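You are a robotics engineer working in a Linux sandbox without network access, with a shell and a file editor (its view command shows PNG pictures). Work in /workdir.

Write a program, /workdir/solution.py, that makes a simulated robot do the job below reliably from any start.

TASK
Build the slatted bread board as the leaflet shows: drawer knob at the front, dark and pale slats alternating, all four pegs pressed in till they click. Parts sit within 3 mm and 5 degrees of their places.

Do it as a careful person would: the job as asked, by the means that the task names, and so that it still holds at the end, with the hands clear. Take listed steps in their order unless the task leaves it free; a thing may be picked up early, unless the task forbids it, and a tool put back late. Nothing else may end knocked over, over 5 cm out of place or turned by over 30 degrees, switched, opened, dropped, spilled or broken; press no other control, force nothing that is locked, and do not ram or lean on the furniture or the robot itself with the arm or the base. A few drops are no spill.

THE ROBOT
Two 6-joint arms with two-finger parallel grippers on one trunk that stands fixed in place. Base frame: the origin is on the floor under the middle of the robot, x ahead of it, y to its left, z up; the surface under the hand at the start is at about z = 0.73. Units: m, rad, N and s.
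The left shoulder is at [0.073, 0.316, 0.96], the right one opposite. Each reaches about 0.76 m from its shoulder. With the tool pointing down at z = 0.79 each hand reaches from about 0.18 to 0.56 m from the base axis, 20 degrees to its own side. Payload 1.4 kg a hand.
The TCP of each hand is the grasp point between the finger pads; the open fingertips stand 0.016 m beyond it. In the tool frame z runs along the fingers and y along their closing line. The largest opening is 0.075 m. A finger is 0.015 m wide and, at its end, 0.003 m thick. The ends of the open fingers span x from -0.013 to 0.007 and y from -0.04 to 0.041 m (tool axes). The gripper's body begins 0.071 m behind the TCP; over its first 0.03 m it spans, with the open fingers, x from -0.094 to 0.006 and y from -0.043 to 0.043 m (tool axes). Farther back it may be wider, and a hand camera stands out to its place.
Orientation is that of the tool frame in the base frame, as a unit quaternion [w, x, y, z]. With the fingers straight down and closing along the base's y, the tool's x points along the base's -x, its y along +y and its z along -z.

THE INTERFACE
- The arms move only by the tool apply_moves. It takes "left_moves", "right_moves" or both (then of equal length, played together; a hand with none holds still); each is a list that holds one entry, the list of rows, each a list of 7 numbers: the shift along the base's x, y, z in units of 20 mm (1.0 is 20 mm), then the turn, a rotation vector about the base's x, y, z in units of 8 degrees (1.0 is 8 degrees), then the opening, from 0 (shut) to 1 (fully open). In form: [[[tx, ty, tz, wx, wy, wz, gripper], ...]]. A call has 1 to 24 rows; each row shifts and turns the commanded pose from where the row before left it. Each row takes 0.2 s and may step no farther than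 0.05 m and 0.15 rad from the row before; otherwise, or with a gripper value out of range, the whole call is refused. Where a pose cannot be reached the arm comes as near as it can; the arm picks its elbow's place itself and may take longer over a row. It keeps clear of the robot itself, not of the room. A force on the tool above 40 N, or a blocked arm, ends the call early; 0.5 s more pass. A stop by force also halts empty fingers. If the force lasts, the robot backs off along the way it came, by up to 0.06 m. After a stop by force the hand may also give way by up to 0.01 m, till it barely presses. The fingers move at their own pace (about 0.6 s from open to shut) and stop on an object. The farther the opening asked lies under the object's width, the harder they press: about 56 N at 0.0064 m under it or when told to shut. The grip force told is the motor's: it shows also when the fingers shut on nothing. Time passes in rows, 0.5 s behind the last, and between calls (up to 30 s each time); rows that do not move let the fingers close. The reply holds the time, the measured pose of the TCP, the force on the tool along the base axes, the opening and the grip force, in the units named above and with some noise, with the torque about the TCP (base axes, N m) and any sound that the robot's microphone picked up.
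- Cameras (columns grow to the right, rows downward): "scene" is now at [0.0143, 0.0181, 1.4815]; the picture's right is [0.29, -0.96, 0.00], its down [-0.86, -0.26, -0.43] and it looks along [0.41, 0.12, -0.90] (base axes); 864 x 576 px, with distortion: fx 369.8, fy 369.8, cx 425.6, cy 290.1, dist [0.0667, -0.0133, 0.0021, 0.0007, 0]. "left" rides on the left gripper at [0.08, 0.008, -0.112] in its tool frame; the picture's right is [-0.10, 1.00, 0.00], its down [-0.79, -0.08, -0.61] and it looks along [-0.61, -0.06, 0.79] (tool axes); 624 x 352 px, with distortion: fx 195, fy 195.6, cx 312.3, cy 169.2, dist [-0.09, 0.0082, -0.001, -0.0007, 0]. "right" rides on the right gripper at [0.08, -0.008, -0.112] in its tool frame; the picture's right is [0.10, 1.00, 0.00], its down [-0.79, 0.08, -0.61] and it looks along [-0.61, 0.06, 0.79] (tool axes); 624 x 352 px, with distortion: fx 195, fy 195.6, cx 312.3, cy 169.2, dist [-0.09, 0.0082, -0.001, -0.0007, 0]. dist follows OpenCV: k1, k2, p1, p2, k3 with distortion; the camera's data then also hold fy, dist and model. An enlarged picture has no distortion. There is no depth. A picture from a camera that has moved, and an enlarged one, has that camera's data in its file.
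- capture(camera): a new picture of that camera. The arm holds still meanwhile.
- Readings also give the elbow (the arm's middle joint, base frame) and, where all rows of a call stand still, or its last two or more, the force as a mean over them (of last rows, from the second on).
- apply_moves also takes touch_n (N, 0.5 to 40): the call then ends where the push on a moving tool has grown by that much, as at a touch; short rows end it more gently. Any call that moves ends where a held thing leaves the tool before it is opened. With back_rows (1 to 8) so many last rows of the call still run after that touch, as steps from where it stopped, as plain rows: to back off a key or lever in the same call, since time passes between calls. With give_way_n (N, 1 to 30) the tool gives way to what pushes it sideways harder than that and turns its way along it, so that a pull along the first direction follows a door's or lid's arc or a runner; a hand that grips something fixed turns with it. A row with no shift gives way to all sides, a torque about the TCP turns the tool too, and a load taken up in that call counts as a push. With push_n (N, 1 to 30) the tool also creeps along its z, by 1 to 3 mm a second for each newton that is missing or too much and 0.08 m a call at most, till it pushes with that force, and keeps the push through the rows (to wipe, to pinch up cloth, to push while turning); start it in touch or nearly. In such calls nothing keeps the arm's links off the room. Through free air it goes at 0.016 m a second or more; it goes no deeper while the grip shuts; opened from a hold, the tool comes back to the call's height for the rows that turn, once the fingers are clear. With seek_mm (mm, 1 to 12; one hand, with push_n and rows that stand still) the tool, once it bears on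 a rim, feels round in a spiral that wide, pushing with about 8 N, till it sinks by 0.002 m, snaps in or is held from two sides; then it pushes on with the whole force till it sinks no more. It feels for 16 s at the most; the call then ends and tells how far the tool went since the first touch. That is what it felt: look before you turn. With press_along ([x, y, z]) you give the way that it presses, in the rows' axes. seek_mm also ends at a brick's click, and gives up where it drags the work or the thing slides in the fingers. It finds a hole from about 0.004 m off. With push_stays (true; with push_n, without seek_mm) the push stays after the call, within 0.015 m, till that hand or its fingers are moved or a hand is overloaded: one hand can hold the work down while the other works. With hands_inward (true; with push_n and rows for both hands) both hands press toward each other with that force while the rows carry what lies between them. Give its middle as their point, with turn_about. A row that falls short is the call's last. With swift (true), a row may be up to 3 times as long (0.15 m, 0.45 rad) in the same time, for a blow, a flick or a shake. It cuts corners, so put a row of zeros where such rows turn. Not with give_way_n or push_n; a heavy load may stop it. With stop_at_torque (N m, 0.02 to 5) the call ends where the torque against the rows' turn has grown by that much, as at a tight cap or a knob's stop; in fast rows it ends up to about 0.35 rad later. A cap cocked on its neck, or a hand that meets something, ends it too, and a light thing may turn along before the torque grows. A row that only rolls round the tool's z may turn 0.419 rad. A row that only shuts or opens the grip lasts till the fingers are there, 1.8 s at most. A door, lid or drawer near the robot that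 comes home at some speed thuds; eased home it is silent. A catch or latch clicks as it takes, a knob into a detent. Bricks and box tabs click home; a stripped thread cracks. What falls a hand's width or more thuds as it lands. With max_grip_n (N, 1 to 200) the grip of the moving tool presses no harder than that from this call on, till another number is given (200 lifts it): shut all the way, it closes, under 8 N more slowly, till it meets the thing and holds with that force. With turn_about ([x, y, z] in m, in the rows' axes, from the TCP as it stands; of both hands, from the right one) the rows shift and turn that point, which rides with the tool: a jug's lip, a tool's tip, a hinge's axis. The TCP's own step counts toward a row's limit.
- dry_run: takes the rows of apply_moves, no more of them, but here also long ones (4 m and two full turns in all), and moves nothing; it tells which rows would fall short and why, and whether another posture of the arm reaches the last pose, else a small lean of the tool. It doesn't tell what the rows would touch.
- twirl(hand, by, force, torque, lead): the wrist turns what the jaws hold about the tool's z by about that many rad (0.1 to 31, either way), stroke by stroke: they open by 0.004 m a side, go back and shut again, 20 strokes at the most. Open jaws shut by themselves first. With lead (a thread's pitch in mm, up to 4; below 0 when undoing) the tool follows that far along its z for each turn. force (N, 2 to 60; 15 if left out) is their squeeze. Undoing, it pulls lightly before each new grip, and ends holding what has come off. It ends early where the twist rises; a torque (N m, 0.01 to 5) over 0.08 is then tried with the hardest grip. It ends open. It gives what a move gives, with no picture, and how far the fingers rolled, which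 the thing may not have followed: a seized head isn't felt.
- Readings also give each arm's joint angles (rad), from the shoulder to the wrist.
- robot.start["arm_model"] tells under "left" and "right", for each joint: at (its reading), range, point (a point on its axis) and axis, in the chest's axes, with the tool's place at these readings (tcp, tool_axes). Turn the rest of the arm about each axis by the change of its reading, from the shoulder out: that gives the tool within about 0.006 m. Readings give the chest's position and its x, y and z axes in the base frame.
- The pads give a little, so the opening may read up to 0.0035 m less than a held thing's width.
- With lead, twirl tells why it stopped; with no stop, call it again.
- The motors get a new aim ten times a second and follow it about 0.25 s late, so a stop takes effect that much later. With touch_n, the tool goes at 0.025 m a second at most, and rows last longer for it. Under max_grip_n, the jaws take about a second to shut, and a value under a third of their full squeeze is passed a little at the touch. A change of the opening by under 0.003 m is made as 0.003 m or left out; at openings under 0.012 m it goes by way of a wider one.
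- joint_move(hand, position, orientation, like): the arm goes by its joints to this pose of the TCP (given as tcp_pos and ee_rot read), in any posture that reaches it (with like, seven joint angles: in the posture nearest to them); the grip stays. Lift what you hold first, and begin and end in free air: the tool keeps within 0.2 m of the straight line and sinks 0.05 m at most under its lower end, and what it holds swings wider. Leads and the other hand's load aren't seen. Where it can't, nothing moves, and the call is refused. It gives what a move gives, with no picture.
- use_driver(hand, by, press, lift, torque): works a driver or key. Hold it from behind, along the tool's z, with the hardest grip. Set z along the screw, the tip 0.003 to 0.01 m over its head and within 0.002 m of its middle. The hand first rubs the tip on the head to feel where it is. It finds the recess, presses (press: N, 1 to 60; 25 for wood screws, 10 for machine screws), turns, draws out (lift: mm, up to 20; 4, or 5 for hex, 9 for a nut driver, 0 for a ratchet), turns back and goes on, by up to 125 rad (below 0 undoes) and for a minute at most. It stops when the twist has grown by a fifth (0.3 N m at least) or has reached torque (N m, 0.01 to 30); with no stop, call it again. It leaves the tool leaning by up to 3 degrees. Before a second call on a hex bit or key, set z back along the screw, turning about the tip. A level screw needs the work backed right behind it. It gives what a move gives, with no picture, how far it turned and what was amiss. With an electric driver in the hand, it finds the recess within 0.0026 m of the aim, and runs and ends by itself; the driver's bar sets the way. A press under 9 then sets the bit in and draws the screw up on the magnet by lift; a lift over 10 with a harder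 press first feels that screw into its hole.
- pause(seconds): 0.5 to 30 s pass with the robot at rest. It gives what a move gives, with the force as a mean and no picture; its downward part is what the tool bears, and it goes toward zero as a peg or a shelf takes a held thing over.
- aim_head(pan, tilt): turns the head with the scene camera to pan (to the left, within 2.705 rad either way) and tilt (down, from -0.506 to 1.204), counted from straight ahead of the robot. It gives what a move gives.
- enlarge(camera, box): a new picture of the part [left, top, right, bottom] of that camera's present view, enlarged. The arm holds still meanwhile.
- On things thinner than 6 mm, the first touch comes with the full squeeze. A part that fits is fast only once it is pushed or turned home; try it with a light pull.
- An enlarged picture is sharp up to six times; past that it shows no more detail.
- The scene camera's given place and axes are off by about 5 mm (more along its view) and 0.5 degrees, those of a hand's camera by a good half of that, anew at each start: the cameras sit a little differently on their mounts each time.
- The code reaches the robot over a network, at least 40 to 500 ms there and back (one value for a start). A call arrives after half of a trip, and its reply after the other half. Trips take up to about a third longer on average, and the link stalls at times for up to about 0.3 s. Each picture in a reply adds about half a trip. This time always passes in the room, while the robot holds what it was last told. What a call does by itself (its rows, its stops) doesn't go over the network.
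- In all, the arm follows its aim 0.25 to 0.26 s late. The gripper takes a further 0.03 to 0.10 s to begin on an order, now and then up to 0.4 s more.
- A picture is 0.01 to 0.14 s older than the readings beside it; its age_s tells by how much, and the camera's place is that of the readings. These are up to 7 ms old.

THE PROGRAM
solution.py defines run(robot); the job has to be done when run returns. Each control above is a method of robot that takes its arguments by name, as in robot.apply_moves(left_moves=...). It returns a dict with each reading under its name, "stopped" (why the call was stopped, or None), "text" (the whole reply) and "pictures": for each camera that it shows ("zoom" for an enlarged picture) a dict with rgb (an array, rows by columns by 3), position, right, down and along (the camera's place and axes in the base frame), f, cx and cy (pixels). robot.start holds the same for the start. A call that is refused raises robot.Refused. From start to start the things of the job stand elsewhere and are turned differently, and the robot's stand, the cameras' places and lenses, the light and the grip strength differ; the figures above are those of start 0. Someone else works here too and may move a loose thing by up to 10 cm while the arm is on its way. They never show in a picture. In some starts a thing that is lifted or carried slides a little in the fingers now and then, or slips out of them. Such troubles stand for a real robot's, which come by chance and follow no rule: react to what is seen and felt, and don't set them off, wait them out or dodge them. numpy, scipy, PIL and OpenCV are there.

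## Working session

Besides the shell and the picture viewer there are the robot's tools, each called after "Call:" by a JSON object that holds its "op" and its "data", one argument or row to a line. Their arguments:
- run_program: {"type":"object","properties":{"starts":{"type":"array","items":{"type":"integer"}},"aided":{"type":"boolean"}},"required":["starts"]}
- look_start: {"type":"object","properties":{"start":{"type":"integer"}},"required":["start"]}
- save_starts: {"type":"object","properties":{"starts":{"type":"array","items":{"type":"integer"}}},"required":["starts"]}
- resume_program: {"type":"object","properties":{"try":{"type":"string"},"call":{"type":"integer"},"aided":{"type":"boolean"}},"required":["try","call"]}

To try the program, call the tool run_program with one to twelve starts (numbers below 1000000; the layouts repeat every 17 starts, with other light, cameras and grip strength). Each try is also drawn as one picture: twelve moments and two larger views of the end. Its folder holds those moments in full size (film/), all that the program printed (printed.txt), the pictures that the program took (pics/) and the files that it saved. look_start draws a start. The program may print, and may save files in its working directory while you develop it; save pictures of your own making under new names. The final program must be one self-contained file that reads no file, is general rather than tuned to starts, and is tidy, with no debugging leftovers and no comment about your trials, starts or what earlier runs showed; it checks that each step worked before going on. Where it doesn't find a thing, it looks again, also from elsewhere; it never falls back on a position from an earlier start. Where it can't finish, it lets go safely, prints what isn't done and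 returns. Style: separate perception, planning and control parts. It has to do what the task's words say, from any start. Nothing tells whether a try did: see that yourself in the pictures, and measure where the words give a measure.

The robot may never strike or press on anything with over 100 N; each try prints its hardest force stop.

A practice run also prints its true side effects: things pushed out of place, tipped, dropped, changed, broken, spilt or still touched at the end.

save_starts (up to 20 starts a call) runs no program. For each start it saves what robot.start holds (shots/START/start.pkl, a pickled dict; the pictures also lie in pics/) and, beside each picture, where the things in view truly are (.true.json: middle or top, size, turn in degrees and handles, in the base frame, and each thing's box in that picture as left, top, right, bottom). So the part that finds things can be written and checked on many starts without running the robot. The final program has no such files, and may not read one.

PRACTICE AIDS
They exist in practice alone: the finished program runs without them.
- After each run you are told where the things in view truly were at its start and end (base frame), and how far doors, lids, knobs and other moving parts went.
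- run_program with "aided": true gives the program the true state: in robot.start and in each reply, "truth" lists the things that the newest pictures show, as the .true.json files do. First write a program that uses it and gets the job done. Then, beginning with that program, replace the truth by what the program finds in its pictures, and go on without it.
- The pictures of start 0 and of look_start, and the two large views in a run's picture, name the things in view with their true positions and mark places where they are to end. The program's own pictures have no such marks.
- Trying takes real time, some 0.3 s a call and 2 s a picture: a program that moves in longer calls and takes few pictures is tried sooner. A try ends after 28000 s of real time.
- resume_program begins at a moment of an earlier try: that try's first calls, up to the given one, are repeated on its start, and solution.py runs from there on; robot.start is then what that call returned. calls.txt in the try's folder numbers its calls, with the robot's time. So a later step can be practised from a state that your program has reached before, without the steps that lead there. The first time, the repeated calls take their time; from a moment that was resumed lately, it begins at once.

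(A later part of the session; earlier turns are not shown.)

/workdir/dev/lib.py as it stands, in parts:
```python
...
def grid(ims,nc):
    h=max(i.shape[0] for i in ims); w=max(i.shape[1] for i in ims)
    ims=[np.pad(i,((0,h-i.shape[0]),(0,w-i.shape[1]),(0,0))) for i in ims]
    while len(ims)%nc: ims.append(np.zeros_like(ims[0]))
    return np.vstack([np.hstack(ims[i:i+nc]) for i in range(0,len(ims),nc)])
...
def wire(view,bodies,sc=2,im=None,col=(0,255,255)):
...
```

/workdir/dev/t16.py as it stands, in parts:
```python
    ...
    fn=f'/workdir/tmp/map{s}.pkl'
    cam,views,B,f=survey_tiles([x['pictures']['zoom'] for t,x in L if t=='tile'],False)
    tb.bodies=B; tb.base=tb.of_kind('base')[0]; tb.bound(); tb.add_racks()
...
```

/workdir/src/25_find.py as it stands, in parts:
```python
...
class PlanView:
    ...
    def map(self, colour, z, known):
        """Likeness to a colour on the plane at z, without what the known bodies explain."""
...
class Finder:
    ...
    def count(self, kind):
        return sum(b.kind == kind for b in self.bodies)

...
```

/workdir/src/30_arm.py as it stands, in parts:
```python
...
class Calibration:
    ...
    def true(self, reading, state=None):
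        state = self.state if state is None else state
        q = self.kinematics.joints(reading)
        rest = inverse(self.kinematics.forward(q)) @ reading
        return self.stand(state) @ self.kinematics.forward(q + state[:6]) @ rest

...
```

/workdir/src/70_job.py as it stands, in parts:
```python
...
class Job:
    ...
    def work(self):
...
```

Call:
{"op": "run_program", "data": {
  "starts": [2,7,12,0]
}}

```text
start 2: the program ran to its end; ended at 262 s after 174 calls; force stops 0; side effects: none; picture: runs/008_start2/film.png
truly, at the start (base frame, m): bread board base middle [0.447, 0.026, 0.741], turned -90.0 degrees; notched rail middle [0.348, -0.138, 0.755], turned -90.0 degrees; notched rail middle [0.332, -0.212, 0.755], turned -90.0 degrees; back rail middle [0.548, 0.37, 0.755], turned -90.0 degrees; crumb drawer middle [0.332, -0.344, 0.755], turned -90.0 degrees; dark slat middle [0.258, 0.37, 0.752], turned -90.0 degrees; pale slat middle [0.422, 0.37, 0.752], turned -90.0 degrees; dark slat middle [0.299, 0.37, 0.752], turned -90.0 degrees; pale slat middle [0.34, 0.37, 0.752], turned -90.0 degrees; dark slat middle [0.381, 0.37, 0.752], turned -90.0 degrees; pale slat middle [0.504, 0.37, 0.752], turned -90.0 degrees; dark slat middle [0.463, 0.37, 0.752], turned -90.0 degrees; keeper strip middle [0.478, -0.274, 0.75], turned 0.0 degrees; keeper strip middle [0.528, -0.273, 0.75], turned 0.0 degrees; locking peg middle [0.262, 0.207, 0.744], turned -62.0 degrees; locking peg middle [0.35, 0.21, 0.769], turned -90.0 degrees
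truly, at the end (base frame, m): bread board base middle [0.393, 0.027, 0.741], turned -91.0 degrees; notched rail middle [0.392, -0.061, 0.761], turned 89.0 degrees; notched rail middle [0.394, 0.115, 0.761], turned -91.0 degrees; back rail middle [0.496, 0.026, 0.761], turned 89.0 degrees; crumb drawer middle [0.377, 0.033, 0.778], turned -91.0 degrees; dark slat middle [0.258, 0.37, 0.752], turned -90.0 degrees; pale slat middle [0.422, 0.37, 0.752], turned -90.0 degrees; dark slat middle [0.299, 0.37, 0.752], turned -90.0 degrees; pale slat middle [0.34, 0.37, 0.752], turned -90.0 degrees; dark slat middle [0.381, 0.37, 0.752], turned -90.0 degrees; pale slat middle [0.504, 0.37, 0.752], turned -90.0 degrees; dark slat middle [0.463, 0.37, 0.752], turned -90.0 degrees; keeper strip middle [0.478, -0.274, 0.75], turned 0.0 degrees; keeper strip middle [0.528, -0.273, 0.75], turned 0.0 degrees; locking peg middle [0.263, 0.207, 0.744], turned 5.0 degrees; locking peg middle [0.35, 0.21, 0.769], turned -90.0 degrees
Traceback (most recent call last):
  File "solution.py", line 1860, in run
    DEV(job)
    ~~~^^^^^
  File "solution.py", line 1869, in DEV
    job.work()
    ~~~~~~~~^^
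  File "solution.py", line 1823, in work
    spot = self.fit_one(spots if number == 0 else spots[:1])
  File "solution.py", line 1768, in fit_one
    raise Setback("no way to fit the " + spots[0].name)
<run_path>.Setback: no way to fit the dark slat 7

done ['left rail', 'right rail', 'back rail', 'drawer'] real 701

start 7: the program ran to its end; ended at 268 s after 153 calls; force stops 0; side effects: none; picture: runs/008_start7/film.png
truly, at the start (base frame, m): bread board base middle [0.503, 0.141, 0.741], turned -90.0 degrees; notched rail middle [0.398, -0.052, 0.755], turned -90.0 degrees; notched rail middle [0.398, -0.118, 0.755], turned -90.0 degrees; back rail middle [0.606, 0.483, 0.755], turned -90.0 degrees; crumb drawer middle [0.398, -0.25, 0.755], turned -90.0 degrees; dark slat middle [0.316, 0.483, 0.752], turned -90.0 degrees; pale slat middle [0.48, 0.483, 0.752], turned -90.0 degrees; dark slat middle [0.357, 0.483, 0.752], turned -90.0 degrees; pale slat middle [0.398, 0.483, 0.752], turned -90.0 degrees; dark slat middle [0.439, 0.483, 0.752], turned -90.0 degrees; pale slat middle [0.562, 0.483, 0.752], turned -90.0 degrees; dark slat middle [0.521, 0.483, 0.752], turned -90.0 degrees; keeper strip middle [0.544, -0.18, 0.75], turned 0.0 degrees; keeper strip middle [0.594, -0.18, 0.75], turned 0.0 degrees; locking peg middle [0.338, 0.323, 0.769], turned -90.0 degrees; locking peg middle [0.422, 0.314, 0.744], turned 49.0 degrees
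truly, at the end (base frame, m): bread board base middle [0.39, 0.127, 0.741], turned -87.0 degrees; notched rail middle [0.394, 0.039, 0.761], turned 92.0 degrees; notched rail middle [0.385, 0.215, 0.761], turned -87.0 degrees; back rail middle [0.492, 0.132, 0.761], turned 93.0 degrees; crumb drawer middle [0.371, 0.13, 0.778], turned -88.0 degrees; dark slat middle [0.316, 0.483, 0.752], turned -90.0 degrees; pale slat middle [0.48, 0.483, 0.752], turned -90.0 degrees; dark slat middle [0.357, 0.483, 0.752], turned -90.0 degrees; pale slat middle [0.398, 0.483, 0.752], turned -90.0 degrees; dark slat middle [0.439, 0.483, 0.752], turned -90.0 degrees; pale slat middle [0.562, 0.483, 0.752], turned -90.0 degrees; dark slat middle [0.521, 0.483, 0.752], turned -90.0 degrees; keeper strip middle [0.544, -0.18, 0.75], turned 0.0 degrees; keeper strip middle [0.594, -0.18, 0.75], turned 0.0 degrees; locking peg middle [0.338, 0.323, 0.769], turned -90.0 degrees; locking peg middle [0.421, 0.315, 0.744], turned 116.0 degrees
 1869, in DEV
    job.work()
    ~~~~~~~~^^
  File "solution.py", line 1823, in work
    spot = self.fit_one(spots if number == 0 else spots[:1])
  File "solution.py", line 1778, in fit_one
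    self.put_in(move.hand, spot, spot.poses[k])
    ~~~~~~~~~~~^^^^^^^^^^^^^^^^^^^^^^^^^^^^^^^^
  File "solution.py", line 1732, in put_in
    view = self.eyes.look(hand, anchors=[b for b in self.table.board() if b is not part])
  File "solution.py", line 1497, in look
    raise Setback("the %s camera doesn't show what it should" % hand.side)
<run_path>.Setback: the right camera doesn't show what it should

done ['right rail', 'left rail', 'back rail'] real 674

start 12: the program ran to its end; ended at 187 s after 145 calls; force stops 1, the hardest at 40 N; side effects: none; picture: runs/008_start12/film.png
truly, at the start (base frame, m): bread board base middle [0.46, 0.079, 0.741], turned -94.0 degrees; notched rail middle [0.329, -0.098, 0.755], turned -90.0 degrees; notched rail middle [0.329, -0.164, 0.755], turned -90.0 degrees; back rail middle [0.548, 0.42, 0.755], turned -90.0 degrees; crumb drawer middle [0.328, -0.296, 0.755], turned -90.0 degrees; dark slat middle [0.258, 0.42, 0.752], turned -90.0 degrees; pale slat middle [0.422, 0.42, 0.752], turned -90.0 degrees; dark slat middle [0.299, 0.42, 0.752], turned -90.0 degrees; pale slat middle [0.34, 0.42, 0.752], turned -90.0 degrees; dark slat middle [0.381, 0.42, 0.752], turned -90.0 degrees; pale slat middle [0.504, 0.42, 0.752], turned -90.0 degrees; dark slat middle [0.463, 0.42, 0.752], turned -90.0 degrees; keeper strip middle [0.474, -0.226, 0.75], turned 0.0 degrees; keeper strip middle [0.524, -0.226, 0.75], turned 0.0 degrees; locking peg middle [0.28, 0.26, 0.769], turned -90.0 degrees; locking peg middle [0.359, 0.28, 0.744], turned 136.0 degrees
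truly, at the end (base frame, m): bread board base middle [0.395, 0.068, 0.741], turned -89.0 degrees; notched rail middle [0.394, 0.156, 0.761], turned -90.0 degrees; notched rail middle [0.397, -0.02, 0.761], turned 90.0 degrees; back rail middle [0.497, 0.069, 0.761], turned 91.0 degrees; crumb drawer middle [0.374, 0.071, 0.778], turned -90.0 degrees; dark slat middle [0.258, 0.42, 0.752], turned -90.0 degrees; pale slat middle [0.422, 0.42, 0.752], turned -90.0 degrees; dark slat middle [0.299, 0.42, 0.752], turned -90.0 degrees; pale slat middle [0.34, 0.42, 0.752], turned -90.0 degrees; dark slat middle [0.381, 0.42, 0.752], turned -90.0 degrees; pale slat middle [0.504, 0.42, 0.752], turned -90.0 degrees; dark slat middle [0.463, 0.42, 0.752], turned -90.0 degrees; keeper strip middle [0.474, -0.226, 0.75], turned 0.0 degrees; keeper strip middle [0.524, -0.226, 0.75], turned 0.0 degrees; locking peg middle [0.28, 0.26, 0.769], turned -90.0 degrees; locking peg middle [0.36, 0.281, 0.744], turned 70.0 degrees
Traceback (most recent call last):
  File "solution.py", line 1860, in run
    DEV(job)
    ~~~^^^^^
  File "solution.py", line 1869, in DEV
    job.work()
    ~~~~~~~~^^
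  File "solution.py", line 1823, in work
    spot = self.fit_one(spots if number == 0 else spots[:1])
  File "solution.py", line 1768, in fit_one
    raise Setback("no way to fit the " + spots[0].name)
<run_path>.Setback: no way to fit the dark slat 7

done ['right rail', 'left rail', 'back rail', 'drawer'] real 521

start 0: the program ran to its end; ended at 55 s after 38 calls; force stops 0; side effects: none; picture: runs/008_start0/film.png
truly, at the start (base frame, m): bread board base middle [0.461, 0.191, 0.741], turned -89.0 degrees; notched rail middle [0.347, -0.002, 0.755], turned -92.0 degrees; notched rail middle [0.345, -0.068, 0.755], turned -92.0 degrees; back rail middle [0.548, 0.52, 0.755], turned -90.0 degrees; crumb drawer middle [0.34, -0.2, 0.755], turned -92.0 degrees; dark slat middle [0.258, 0.52, 0.752], turned -90.0 degrees; pale slat middle [0.422, 0.52, 0.752], turned -90.0 degrees; dark slat middle [0.299, 0.52, 0.752], turned -90.0 degrees; pale slat middle [0.34, 0.52, 0.752], turned -90.0 degrees; dark slat middle [0.381, 0.52, 0.752], turned -90.0 degrees; pale slat middle [0.504, 0.52, 0.752], turned -90.0 degrees; dark slat middle [0.463, 0.52, 0.752], turned -90.0 degrees; keeper strip middle [0.489, -0.135, 0.75], turned -2.0 degrees; keeper strip middle [0.539, -0.136, 0.75], turned -2.0 degrees; locking peg middle [0.28, 0.36, 0.769], turned -90.0 degrees; locking peg middle [0.35, 0.36, 0.769], turned -90.0 degrees
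truly, at the end (base frame, m): bread board base middle [0.461, 0.191, 0.741], turned -89.0 degrees; notched rail middle [0.344, -0.004, 0.755], turned -93.0 degrees; notched rail middle [0.458, 0.163, 0.761], turned 165.0 degrees; back rail middle [0.548, 0.52, 0.755], turned -90.0 degrees; crumb drawer middle [0.34, -0.2, 0.755], turned -92.0 degrees; dark slat middle [0.258, 0.52, 0.752], turned -90.0 degrees; pale slat middle [0.422, 0.52, 0.752], turned -90.0 degrees; dark slat middle [0.299, 0.52, 0.752], turned -90.0 degrees; pale slat middle [0.34, 0.52, 0.752], turned -90.0 degrees; dark slat middle [0.381, 0.52, 0.752], turned -90.0 degrees; pale slat middle [0.504, 0.52, 0.752], turned -90.0 degrees; dark slat middle [0.463, 0.52, 0.752], turned -90.0 degrees; keeper strip middle [0.489, -0.135, 0.75], turned -2.0 degrees; keeper strip middle [0.539, -0.136, 0.75], turned -2.0 degrees; locking peg middle [0.28, 0.36, 0.769], turned -90.0 degrees; locking peg middle [0.436, 0.357, 0.744], turned 12.0 degrees
~~^^
  File "solution.py", line 1823, in work
    spot = self.fit_one(spots if number == 0 else spots[:1])
  File "solution.py", line 1771, in fit_one
    self.take(move)
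    ~~~~~~~~~^^^^^^
  File "solution.py", line 1653, in take
    hand.go(lifted, 20 * MM)
    ~~~~~~~^^^^^^^^^^^^^^^^^
  File "solution.py", line 1377, in go
    self.follow([[self.aim, T]], step)
    ~~~~~~~~~~~^^^^^^^^^^^^^^^^^^^^^^^
  File "solution.py", line 1373, in follow
    raise Setback(stopped)
<run_path>.Setback: stopped in row 4 (left hand): the held thing left the tool; the commanded pose is now the measured one

done [] real 143
```

```bash
cd /workdir; cat runs/008_start2/notes.txt | cut -c1-170; echo; cat runs/008_start0/notes.txt | head -30 | cut -c1-170
```

```text
9 7 MOVE right rail right 6.27 0 True
17 28 seen rail 0.96 [ 332.6 -200.9  755.7]
19 30 seen rail 0.96 [ 332.9 -200.9  755.3]
21 34 shut 23.70
23 36 held 0.92 87 [-0.  -0.4  0.8 -0.3 -0.5  0.2]
25 40 held 0.83 63 [-0.1 -0.   0.3  0.  -0.1 -0. ]
30 48 MOVE left rail left 0.00 0 False
39 62 seen rail 0.88 [393.9  16.4 760.1]
41 64 seen rail 0.80 [393.7  16.4 760.2]
43 68 shut 23.70
45 69 held 0.77 77 [-0.6 -0.2 -0.  -0.1 -0.6 -0.1]
47 73 held 0.80 79 [ 0.1  0.1 -0.2  0.   0.1  0.2]
49 75 held 0.84 79 [-0.   0.   0.   0.   0.1  0.1]
49 75 over [ 0.3 -0.9 13.4  1.5 -0.9 13.2]
53 79 aimed [ 0.2 -0.3 11.3  0.2 -0.3 11.3]
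54 81 sink [-0.9 -0.3  6.1 -0.9 -0.3  6.1]
55 82 home [-0.7  0.4  0.  -1.2  0.4  0. ]
58 86 placed left rail 0.95 [-0.3  0.8  0.7 -0.4  0.8  0.7]
59 88 MOVE right rail right 6.33 0 True
62 95 seen rail 0.96 [ 348.7 -126.5  755.2]
64 97 seen rail 0.98 [ 348.7 -126.6  755.1]
66 100 shut 23.70
68 102 held 0.90 91 [-0.4 -0.3  0.2 -0.2 -0.3  0.2]
70 105 held 0.88 69 [ 0.2 -0.1 -0.1  0.   0.2  0. ]
75 113 MOVE right rail right 0.00 0 False
78 120 seen rail 0.82 [415.2  35.7 763.4]
80 122 seen rail 0.75 [415.1  35.8 763.3]
82 126 shut 23.70
84 127 held 0.68 69 [ 0.4 -0.4  0.7 -0.1  0.  -0.5]
87 134 held 0.85 65 [-1.1  0.1  0.8  0.  -0.2  0. ]
90 137 held 0.79 72 [-0.1 -0.   0.2 -0.  -0.1 -0.1]
90 137 over [-0.5  0.4 12.5 -0.5  0.4 12.7]
94 142 aimed [ 0.5  0.1 11.   0.1  0.1 11.2]
95 143 sink [-0.6  0.4  5.6 -0.6  0.4  6.2]
96 145 home [-0.1  0.2  0.7 -0.5  0.2  1.3]
99 148 placed right rail 0.73 [-0.  -0.3  0.6 -0.7 -0.3  2.1]
100 150 DRAG right 0.00 [  4.  -55.9  -0.   -0.   -0.    0.6]
107 158 shut 23.70
108 160 dragged [-6.  35.9  3.6  6.4  1.  -1.4] [ 9.5 -0.4  6.8]
109 162 dragged [-3.9  0.1  3.7  6.7  1.5 -0.5] [9.1 0.9 7. ]
113 167 board [  0.9 351. ] [ 0.7 -1.7  0.   0.   0.  -0.6]
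113 167 MOVE back rail left 1.79 0 False
116 175 seen back 0.97 [542.4 385.6 754.8]
118 177 seen back 1.00 [542.1 385.7 754.8]
120 180 shut 15.20
122 181 held 0.89 53 [-0.2  0.1  0.1 -0.2 -0.3  0. ]
125 190 held 0.68 28 [-0.9  0.   0.1  0.   1.   0. ]
128 193 held 0.05 20 [-0.  0.  0.  0. -0.  0.]
128 193 held 0.59 22 [-1.4 -0.  -0.2 -0.   8.2 -0.3]
128 193 over [ 2.2 -2.5 31.1  0.8 -4.2  9.1]
132 199 aimed [ 1.1  8.7 12.6  0.7  8.5 19.3]
133 200 sink [ 3.5  8.2  7.6  3.4  8.1 13.5]
134 204 sink [ 0.4  9.9  8.1  0.7  9.7 14.3]
135 207 sink [ 0.6 10.2  7.5  1.4 10.  14.4]
136 210 sink [-0.   9.9  7.7  0.7  9.7 14.9]
140 214 held 0.19 21 [-0.1 -0.  -0.  -0.   0.  -0. ]
140 214 held 0.59 22 [ 6.   0.2  0.   0.2  5.6 -0.3]
140 214 over [-3.5  0.3 15.9 -2.7 -0.1  7.1]
144 219 aimed [-3.6 -5.1  6.4 -2.9 -5.2  2.5]
145 221 sink [-3.3 -5.3  4.9 -2.4 -5.4  1. ]
146 222 home [-3.  -4.8  3.2 -2.4 -4.9 -0.2]
149 225 placed back rail 0.00 [  3.3 -20.   -5.1   1.8 -20.6 -17.9]
150 226 MOVE drawer right 0.04 0 False
153 236 seen drawer 0.90 [ 334.3 -335.   756.9]
155 237 seen drawer 0.89 [ 334.3 -335.6  757.1]
157 240 shut 5.80
159 242 held 0.82 90 [ 1.9  0.  -0.3 -1.1 -0.2 -0.5]
161 246 held 0.89 87 [ 0.2  0.  -0.3 -0.1  0.1 -0. ]
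164 249 held 0.89 91 [-0.1  0.   0.1 -0.1 -0.  -0. ]
164 249 over [-0.2  0.8 39.  -0.9  0.8 37. ]
168 253 aimed [ 0.5 -1.  35.1  0.6 -0.9 35.8]
169 255 sink [ 1.7 -0.6 30.3  2.1 -0.6 30.7]
170 258 home [ 8.2 -0.6 10.   9.6 -0.6 12.7]
173 260 placed drawer 0.12 [ 8.5 -0.8  9.8  9.3 -0.8 12.1]
174 262 Traceback (most recent call last):
  File "solution.py", line 1860, in run
    DEV(job)
    ~~~^^^^^
  File "solution.py", line 1869, in DEV
    job.work()
    ~~~~~~~~^^
  File "solution.py", line 1823, in work
    spot = self.fit_one(spots if number == 0 else spots[:1])
  File "solution.py", line 1768, in fit_one
    raise Setback("no way to fit the " + spots[0].name)
<run_path>.Setback: no way to fit the dark slat 7


9 7 MOVE right rail left 6.20 0 True
17 27 seen rail 0.99 [339.7 -72.4 755.3]
19 28 seen rail 0.98 [339.6 -72.5 755.2]
21 31 shut 23.80
23 33 held 0.91 94 [-0.2 -0.3  0.3 -0.2 -0.3 -0.4]
25 38 held 0.95 57 [-0.  -0.  -0.1 -0.  -0.2  0. ]
31 45 MOVE left rail left 0.00 0 False
33 49 seen rail 0.96 [341.8  -6.5 755.4]
35 51 seen rail 0.96 [341.8  -6.5 755.3]
37 54 shut 23.80
38 55 STOP stopped in row 4 (left hand): the held thing left the tool; the commanded pose is now the measured one
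38 55 Traceback (most recent call last):
  File "solution.py", line 1860, in run
    DEV(job)
    ~~~^^^^^
  File "solution.py", line 1869, in DEV
    job.work()
    ~~~~~~~~^^
  File "solution.py", line 1823, in work
    spot = self.fit_one(spots if number == 0 else spots[:1])
  File "solution.py", line 1771, in fit_one
    self.take(move)
    ~~~~~~~~~^^^^^^
  File "solution.py", line 1653, in take
    hand.go(lifted, 20 * MM)
    ~~~~~~~^^^^^^^^^^^^^^^^^
  File "solution.py", line 1377, in go
    self.follow([[self.aim, T]], step)
    ~~~~~~~~~~~^^^^^^^^^^^^^^^^^^^^^^^
  File "solution.py", line 1373, in follow
```

View /workdir/runs/008_start2/film.png

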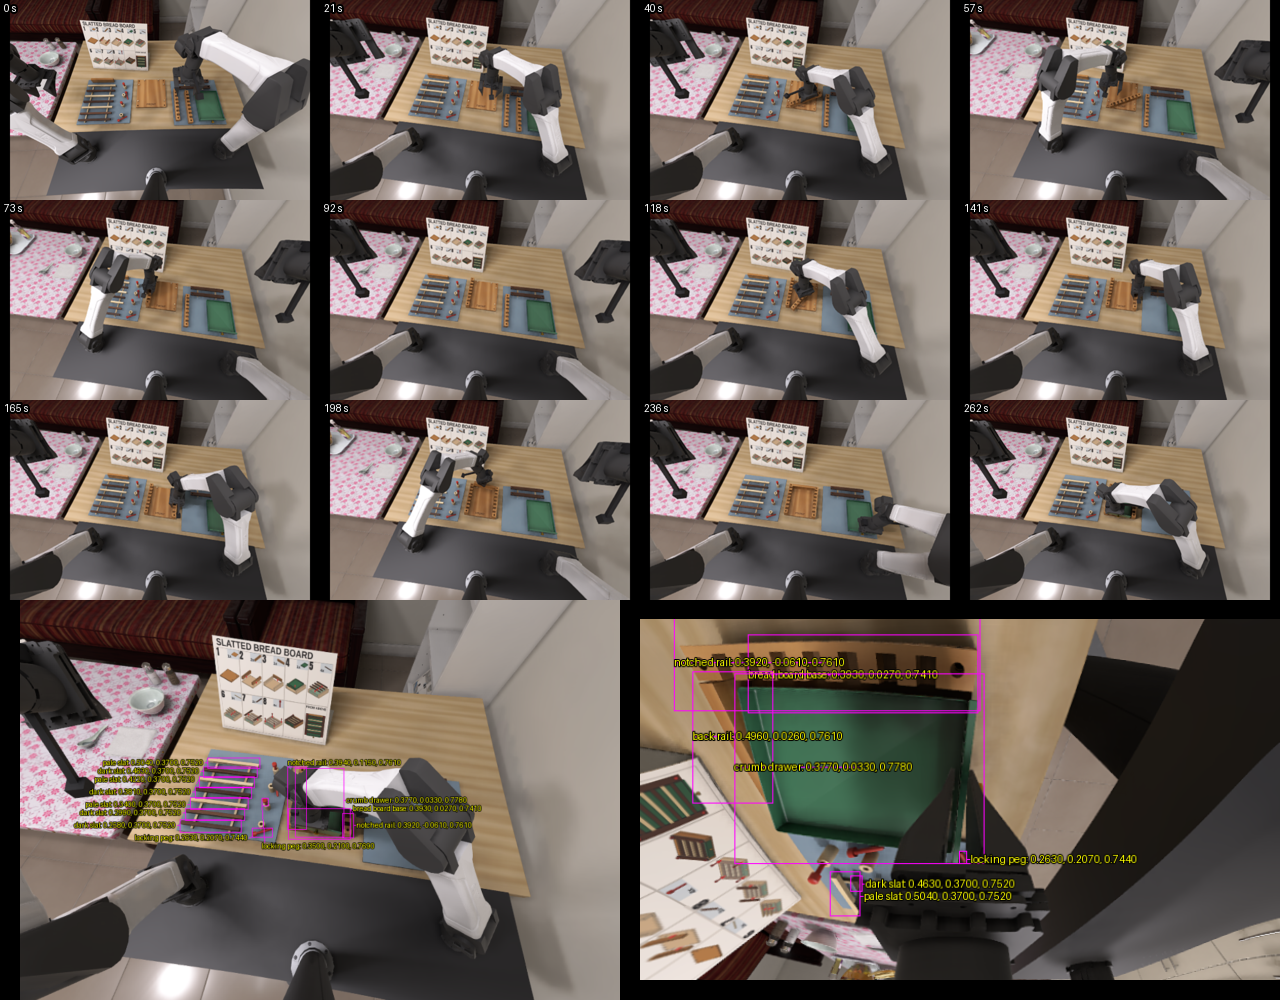

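```bash
cd /workdir && for s in 7 12; do grep -v "^ " runs/008_start$s/notes.txt | cut -c1-150 | grep -v "seen\|shut"; echo; done; ls runs/008_start2/pics | tail -12
```

```text
9 8 MOVE right rail left 7.46 0 True
23 42 held 0.98 103 [-0.1 -0.4 -0.  -0.3 -0.1 -0.2]
25 47 held 0.81 88 [ 0.1 -0.1 -0.3 -0.   0.1  0. ]
30 56 MOVE right rail left 0.48 0 False
39 72 held 0.93 86 [ 0.2 -0.1 -0.2 -0.   0.3 -0.4]
41 78 held 0.78 98 [ 0.2 -0.  -0.3  0.   0.3 -0.1]
43 80 held 0.81 93 [ 0.1 -0.  -0.1  0.   0.1 -0.1]
43 80 over [ 0.5  0.8 13.1 -0.2  0.8 13.8]
47 86 aimed [-0.2  0.  10.9  0.1  0.1 11.2]
48 88 sink [0.1 0.1 6.3 0.4 0.1 6.6]
49 90 home [-0.3  0.8  1.1  0.1  0.8  0.6]
52 93 placed right rail 0.79 [-1.   0.1  1.2  0.1  0.1  0.6]
53 95 MOVE left rail left 1.49 0 False
61 106 held 0.95 129 [ 0.7 -0.4  0.2 -0.2 -0.  -0.1]
63 111 held 0.82 119 [0.1 0.  0.1 0.  0.  0. ]
66 115 held 0.84 119 [ 0.3 -0.1 -0.4 -0.   0.2 -0. ]
66 115 over [ 0.1 -1.1 13.2 -0.1 -1.  11.9]
70 120 aimed [ 0.1  0.2 11.  -0.3  0.2 11.4]
71 122 sink [ 0.2 -0.3  6.2 -0.2 -0.3  6.1]
72 124 home [-0.2 -0.8  0.7 -0.7 -0.7  0.1]
75 127 placed left rail 0.90 [-0.1  0.8 -0.2 -0.2  0.8  1.2]
76 130 DRAG left 0.00 [  14.1 -120.2    0.    -0.    -0.    -0.1]
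83 143 dragged [ 1.6 39.8  1.7  7.2  0.2  1.5] [9.4 2.3 9.5]
84 145 dragged [ 2.4  4.6  2.9  8.1 -0.3  0.3] [10.2  0.4  5.7]
88 151 board [  0.9 369. ] [ 0.2 -2.6  0.1 -0.  -0.   1.4]
88 151 MOVE back rail left 4.39 -8 False
96 165 held 1.00 34 [ 0.4 -0.2 -1.4  0.9  1.1 -0.3]
99 175 held 0.94 18 [-0.8 -0.  -0.  -0.  -0.   0. ]
102 178 held 0.56 18 [-0.   0.   0.  -0.  -0.1  0.1]
102 178 over [-3.1  2.8 20.3 -2.4  2.8 24.3]
106 185 aimed [ 0.4  4.6 13.   1.   4.6 16.6]
107 187 sink [ 0.5  6.1 10.3  1.   6.  15.1]
108 190 sink [ 0.2  8.   9.8  0.9  7.9 15.9]
109 194 sink [ 0.3  8.5  9.3  1.   8.3 15.9]
110 197 sink [ 0.6  8.5  9.3  1.3  8.3 15.4]
114 201 held 0.33 21 [ 0.1 -0.2 -0.2 -0.   0.1 -0.2]
114 201 held 0.85 20 [ 0.2 -0.3 -3.4 -0.2  3.8 -0. ]
114 201 over [-0.2  0.9  0.3 -0.7  0.7  7.9]
118 207 aimed [ 0.7 -5.7  9.1 -1.  -5.8  5. ]
119 209 sink [ 0.4 -5.5  6.  -1.  -5.5  2.6]
120 211 home [ 0.6 -3.7  4.3 -0.4 -3.8  1.3]
123 214 placed back rail 0.00 [  3.2 -10.2  -2.5   3.2 -10.3  -9.7]
124 217 MOVE drawer right 0.10 0 False
139 244 held 0.78 87 [ 3.  -0.  -0.9 -1.1 -0.1 -0.4]
141 248 held 0.85 88 [ 0.2 -0.1 -0.2 -0.1 -0.1 -0. ]
144 252 held 0.83 87 [-0.3  0.  -0.  -0.1 -0.7 -0. ]
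144 252 over [-0.4 -1.1 37.7  0.8 -1.1 35.8]
148 258 aimed [-1.1  0.8 36.8 -1.1  0.8 37.9]
149 260 sink [ 0.4  0.5 31.7  1.2  0.6 31.5]
150 263 home [ 2.8  0.2  9.4  4.2  0.2 10.7]
153 267 Traceback (most recent call last):
<run_path>.Setback: the right camera doesn't show what it should


9 7 MOVE right rail right 6.84 0 True
23 32 held 0.94 96 [-0.1 -0.5  0.6 -0.4 -0.1 -0.4]
25 36 held 0.89 64 [ 0.1  0.1  0.1  0.  -0.1  0. ]
31 42 MOVE right rail right 0.84 0 False
40 56 held 0.79 85 [ 2.3  0.  -1.1  0.1 -0.1  0.4]
42 61 held 0.83 86 [ 0.7 -0.  -0.9 -0.   0.4  0. ]
45 64 held 0.84 80 [ 0.  -0.  -0.1  0.   0.  -0. ]
45 64 over [ 0.4  0.5 13.4  1.3  0.6 13.6]
49 67 aimed [ 0.5 -1.2 11.8  0.3 -1.2 11.1]
50 68 sink [-0.9  0.2  6.2 -1.   0.2  6.7]
51 70 home [-0.8 -1.   0.4 -0.9 -1.   0.5]
54 72 placed right rail 0.76 [-0.5 -0.9  0.8 -0.9 -0.9  1.5]
55 74 MOVE left rail left 0.28 0 False
70 93 held 0.95 87 [ 0.2 -0.3 -0.1 -0.1 -0.3 -0.4]
72 97 held 0.76 75 [ 0.1 -0.1 -0.  -0.  -0.   0. ]
74 98 held 0.76 70 [ 0. -0.  0. -0.  0. -0.]
74 98 over [-0.6  0.2 13.  -0.5  0.2 12.6]
78 101 aimed [-0.3 -0.5 10.4 -0.  -0.5 11.1]
79 103 sink [0.7 0.1 6.  1.  0.1 7.2]
80 104 home [ 0.4 -0.4  1.6  0.7 -0.4  2.3]
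83 107 placed left rail 0.86 [ 0.5 -0.1  1.7  0.7 -0.   2.2]
84 108 DRAG left 0.00 [ 12.6 -69.9   0.   -0.    0.    4.3]
91 117 dragged [ 1.3 33.1  2.2  6.2  0.1  0.6] [ 9.4  2.8 10.5]
92 119 dragged [ 3.3  9.3  3.1  7.9 -0.   0.4] [9.9 1.4 9. ]
93 120 dragged [ 1.7  3.9  3.9  8.7 -0.7  0.4] [ 9.5 -0.8  9.1]
97 124 board [  0.9 342. ] [ 0.8 -4.7  0.   0.  -0.   0.5]
97 124 MOVE back rail left 1.73 0 False
105 135 held 1.00 31 [ 0.9  0.   0.4  0.1 -0.3 -0.1]
108 143 held 1.00 17 [-0.2 -0.2 -0.3  0.   0.2 -0.1]
111 146 held 0.76 17 [ 0.3  0.   0.  -0.  -0.   0.1]
111 146 over [-0.4  2.9 20.2 -1.4  2.8 25.8]
115 150 aimed [-1.3  0.3  4.4 -1.2  0.3  4. ]
116 151 sink [-0.9  0.5  3.1 -0.8  0.5  2.7]
117 152 home [-0.5  0.5  1.9 -0.4  0.6  1.5]
120 155 placed back rail 0.48 [  2.   -7.1  -7.7   2.   -7.3 -14.6]
121 156 MOVE drawer right 0.04 0 False
130 170 held 0.83 93 [ 2.2 -0.1 -0.3 -0.7 -0.1 -0.5]
132 174 held 0.93 94 [ 0.2 -0.  -0.3  0.1  0.   0. ]
135 176 held 0.94 93 [-0.1  0.   0.  -0.1 -0.1 -0. ]
135 176 over [ 0.9 -1.9 39.2 -0.4 -1.8 36.7]
139 180 aimed [ 0.1 -0.2 35.7  0.6 -0.2 35.3]
140 181 sink [ 1.5 -0.2 30.7  2.1 -0.1 30.3]
141 184 home [ 7.8 -0.5 11.5  9.1 -0.5 13. ]
142 184 STOP stopped in row 1 (right hand): the force on the tool passed its limit at 40 N (the readings are from after the stop); the commanded pose 
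144 186 placed drawer 0.41 [ 9.8 -0.7  8.8 10.5 -0.7 11. ]
145 187 Traceback (most recent call last):
<run_path>.Setback: no way to fit the dark slat 7


183_zoom.json
183_zoom.png
185_zoom.json
185_zoom.png
189_zoom.json
189_zoom.png
191_zoom.json
191_zoom.png
195_zoom.json
195_zoom.png
204_zoom.json
204_zoom.png
```

```bash
cd /workdir && cat tmp/tile.py; cat > dev/pics.py <<'E'
# usage: pics.py run out ncols scale call1 call2 ... (nearest picture at or before that call count)
import sys,pickle,cv2,numpy as np
run,out,nc,sc=sys.argv[1],sys.argv[2],int(sys.argv[3]),float(sys.argv[4])
start,L=pickle.load(open(f'/workdir/runs/{run}/log.pkl','rb'))
ims=[]
want=[]
for a in sys.argv[5:]:
    if '-' in a: x,y=map(int,a.split('-')); want+=[k for k in range(x,min(y,len(L))+1) if L[k-1][2].get('pictures')]
    else:
        k=int(a)
        while not L[k-1][2].get('pictures'): k-=1
        want.append(k)
for k in want:
    p=list(L[k-1][2]['pictures'].values())[0]
    im=cv2.resize(p['rgb'][:,:,::-1],None,fx=sc,fy=sc,interpolation=cv2.INTER_AREA if sc<1 else cv2.INTER_CUBIC)
    cv2.putText(im,str(k),(5,20),0,0.7,(0,255,255),2); ims.append(im)
h=max(i.shape[0] for i in ims); w=max(i.shape[1] for i in ims)
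ims=[np.pad(i,((0,h-i.shape[0]),(0,w-i.shape[1]),(0,0))) for i in ims]
while len(ims)%nc: ims.append(np.zeros_like(ims[0]))
cv2.imwrite(out,np.vstack([np.hstack(ims[i:i+nc]) for i in range(0,len(ims),nc)]))
E
python3 dev/pics.py 008_start2 tmp/a.png 2 1.0 125 128 140 149 164 173; python3 -c "
import cv2;print(cv2.imread('/workdir/tmp/a.png').shape)"
```

```text
import sys, cv2, numpy as np
out=sys.argv[1]; nc=int(sys.argv[2]); sc=float(sys.argv[3]); fs=sys.argv[4:]
ims=[cv2.imread(f) for f in fs]
h=max(i.shape[0] for i in ims); w=max(i.shape[1] for i in ims)
ims2=[]
for f,i in zip(fs,ims):
    c=np.zeros((h,w,3),np.uint8); c[:i.shape[0],:i.shape[1]]=i
    c=cv2.resize(c,None,fx=sc,fy=sc,interpolation=cv2.INTER_CUBIC if sc>1 else cv2.INTER_AREA)
    cv2.putText(c,f.split('/')[-1][:-4],(3,14),0,0.5,(0,255,255),1); ims2.append(c)
while len(ims2)%nc: ims2.append(np.zeros_like(ims2[0]))
cv2.imwrite(out,np.vstack([np.hstack(ims2[i:i+nc]) for i in range(0,len(ims2),nc)]))
(1050, 1248, 3)
```

View /workdir/tmp/a.png

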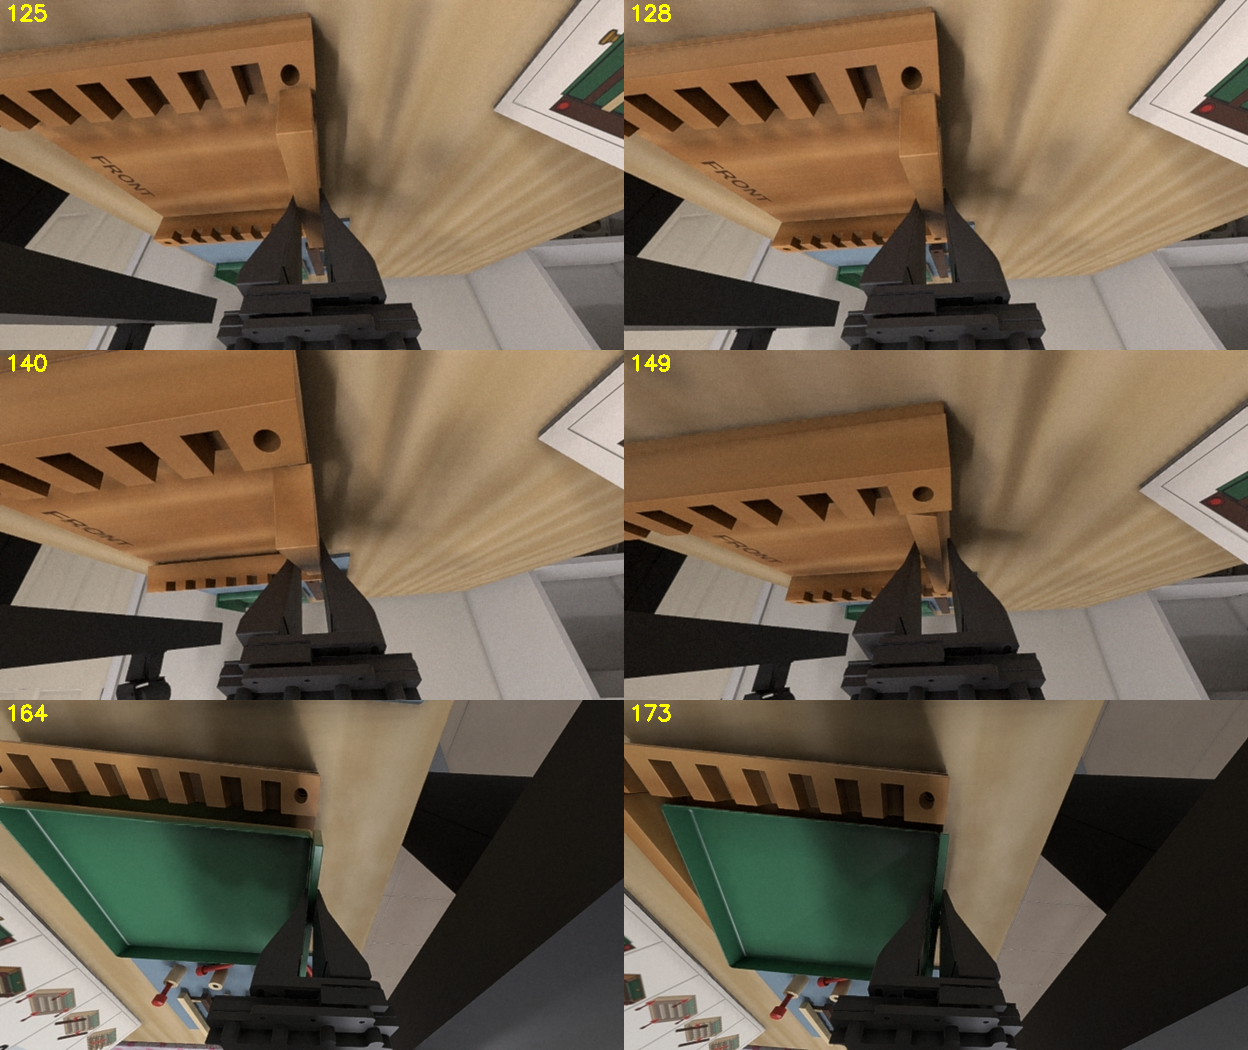

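```bash
cd /workdir && python3 - <<'E'
import json,glob
for s in (2,):
    t=json.load(open(glob.glob(f'shots/{s}/pics/*scene.true.json')[0]))
    t=t if isinstance(t,list) else t.get('things',t)
    seen=set()
    for x in t:
        if x['name'] not in seen: seen.add(x['name']); print(x)
E
cat > dev/replay.py <<'E'
# Replays a logged run through the present code (as long as the calls agree in kind); gives the job at a call count.
from lib import *
class Stop(BaseException): pass
class Replay:
    Refused=KeyError
    def __init__(s,run,upto):
        s.start,s.L=pickle.load(open(f'/workdir/runs/{run}/log.pkl','rb')); s.k=0; s.upto=upto
    def __getattr__(s,name):
        def call(**kw):
            if s.k>=min(s.upto,len(s.L)): raise Stop()
            n,_,r=s.L[s.k]; s.k+=1
            if n!=name: print('diverged at',s.k,n,name); raise Stop()
            return r
        return call
def replay(run,upto,hook=None):
    r=Replay(run,upto); job=Job(r); job.rec=r; job.views={}
    for h in job.hands:
        def wrap(h=h,f=h.picture):
            def g(*a,**k):
                v=f(*a,**k); job.views[r.k]=v; job.last=(h,v); return v
            return g
        h.picture=wrap()
    if hook: hook(job)
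    try: job.work()
    except Stop: pass
    return job
E
cat > dev/t17.py <<'E'
from replay import *
job=replay('008_start2',164); h,v=job.last
B=job.table.bodies+h.bodies
im=wire(v,B,2)
cv2.imwrite('/workdir/tmp/a.png',np.vstack([im[:620],cv2.resize(v.rgb[:,:,::-1],None,fx=2,fy=2,interpolation=cv2.INTER_CUBIC)[:620]]))
E
cd dev && time python3 t17.py
```

```text
{'name': 'bread board base', 'centre': [0.447, 0.026, 0.741], 'size': [0.2, 0.22, 0.022], 'yaw': -90.0, 'tilt': 0, 'foot_top_z': [0.73, 0.752], 'box': [363, 229, 450, 311]}
{'name': 'notched rail', 'centre': [0.348, -0.138, 0.755], 'size': [0.024, 0.22, 0.034], 'yaw': -90.0, 'tilt': 0, 'foot_top_z': [0.738, 0.772], 'box': [470, 255, 490, 349]}
{'name': 'back rail', 'centre': [0.548, 0.37, 0.755], 'size': [0.151, 0.016, 0.034], 'yaw': -90.0, 'tilt': 0, 'foot_top_z': [0.738, 0.772], 'box': [232, 224, 301, 239]}
{'name': 'crumb drawer', 'centre': [0.332, -0.344, 0.755], 'size': [0.149, 0.223, 0.034], 'yaw': -90.0, 'tilt': 0, 'foot_top_z': [0.738, 0.772], 'box': [531, 261, 622, 355]}
{'name': 'dark slat', 'centre': [0.258, 0.37, 0.752], 'size': [0.188, 0.012, 0.012], 'yaw': -90.0, 'tilt': 0, 'foot_top_z': [0.746, 0.758], 'box': [195, 340, 291, 350]}
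{'name': 'pale slat', 'centre': [0.422, 0.37, 0.752], 'size': [0.188, 0.012, 0.012], 'yaw': -90.0, 'tilt': 0, 'foot_top_z': [0.746, 0.758], 'box': [216, 273, 301, 281]}
{'name': 'keeper strip', 'centre': [0.478, -0.274, 0.75], 'size': [0.024, 0.22, 0.009], 'yaw': 0.0, 'tilt': 0, 'foot_top_z': [0.746, 0.755], 'box': [487, 245, 577, 258]}
{'name': 'locking peg', 'centre': [0.262, 0.207, 0.744], 'size': [0.016, 0.016, 0.062], 'yaw': -62.0, 'tilt': 85, 'foot_top_z': [0.734, 0.755], 'box': [308, 334, 338, 351]}
real	0m18.315s
user	0m18.029s
sys	0m0.300s
```

View /workdir/tmp/a.png

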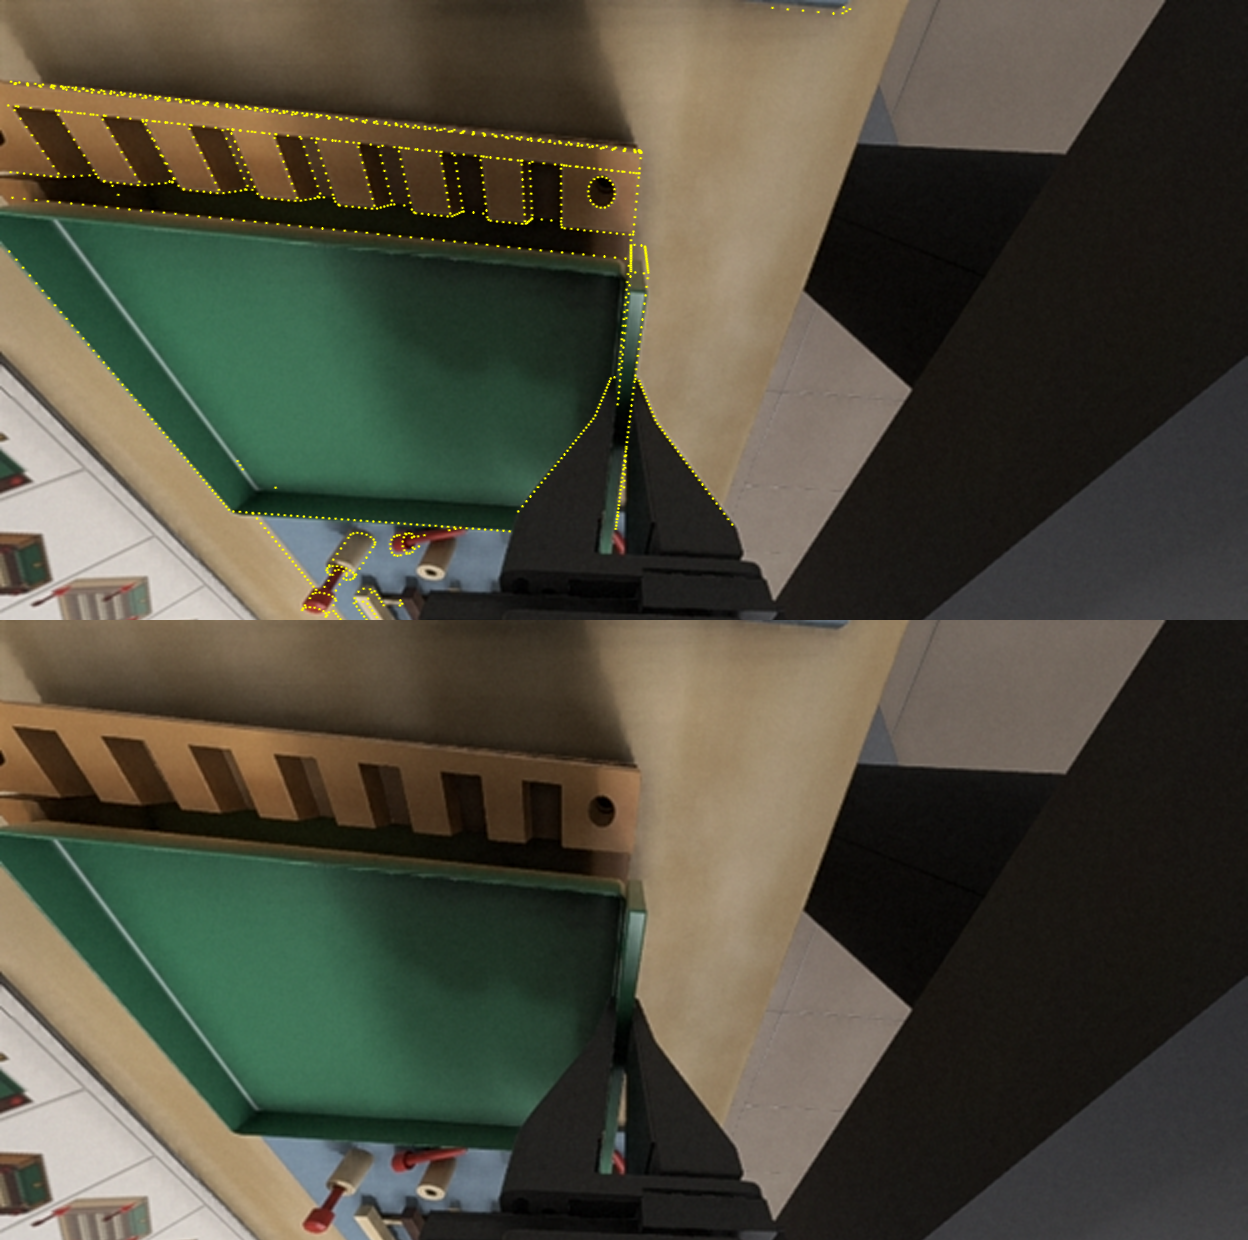

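```bash
cd /workdir && cat > dev/t17.py <<'E'
from replay import *
ims=[]
for k in (153,155,159):
    job=replay('008_start2',k); h,v=job.last
    B=job.table.bodies+h.bodies
    im=wire(v,B,2)
    raw=cv2.resize(v.rgb[:,:,::-1],None,fx=2,fy=2,interpolation=cv2.INTER_CUBIC)
    ims+= [im[100:560,:800],raw[100:560,:800]]
cv2.imwrite('/workdir/tmp/a.png',grid(ims,2))
E
cd dev && time python3 t17.py
```

```text
real	0m54.547s
user	0m54.020s
sys	0m0.708s
```

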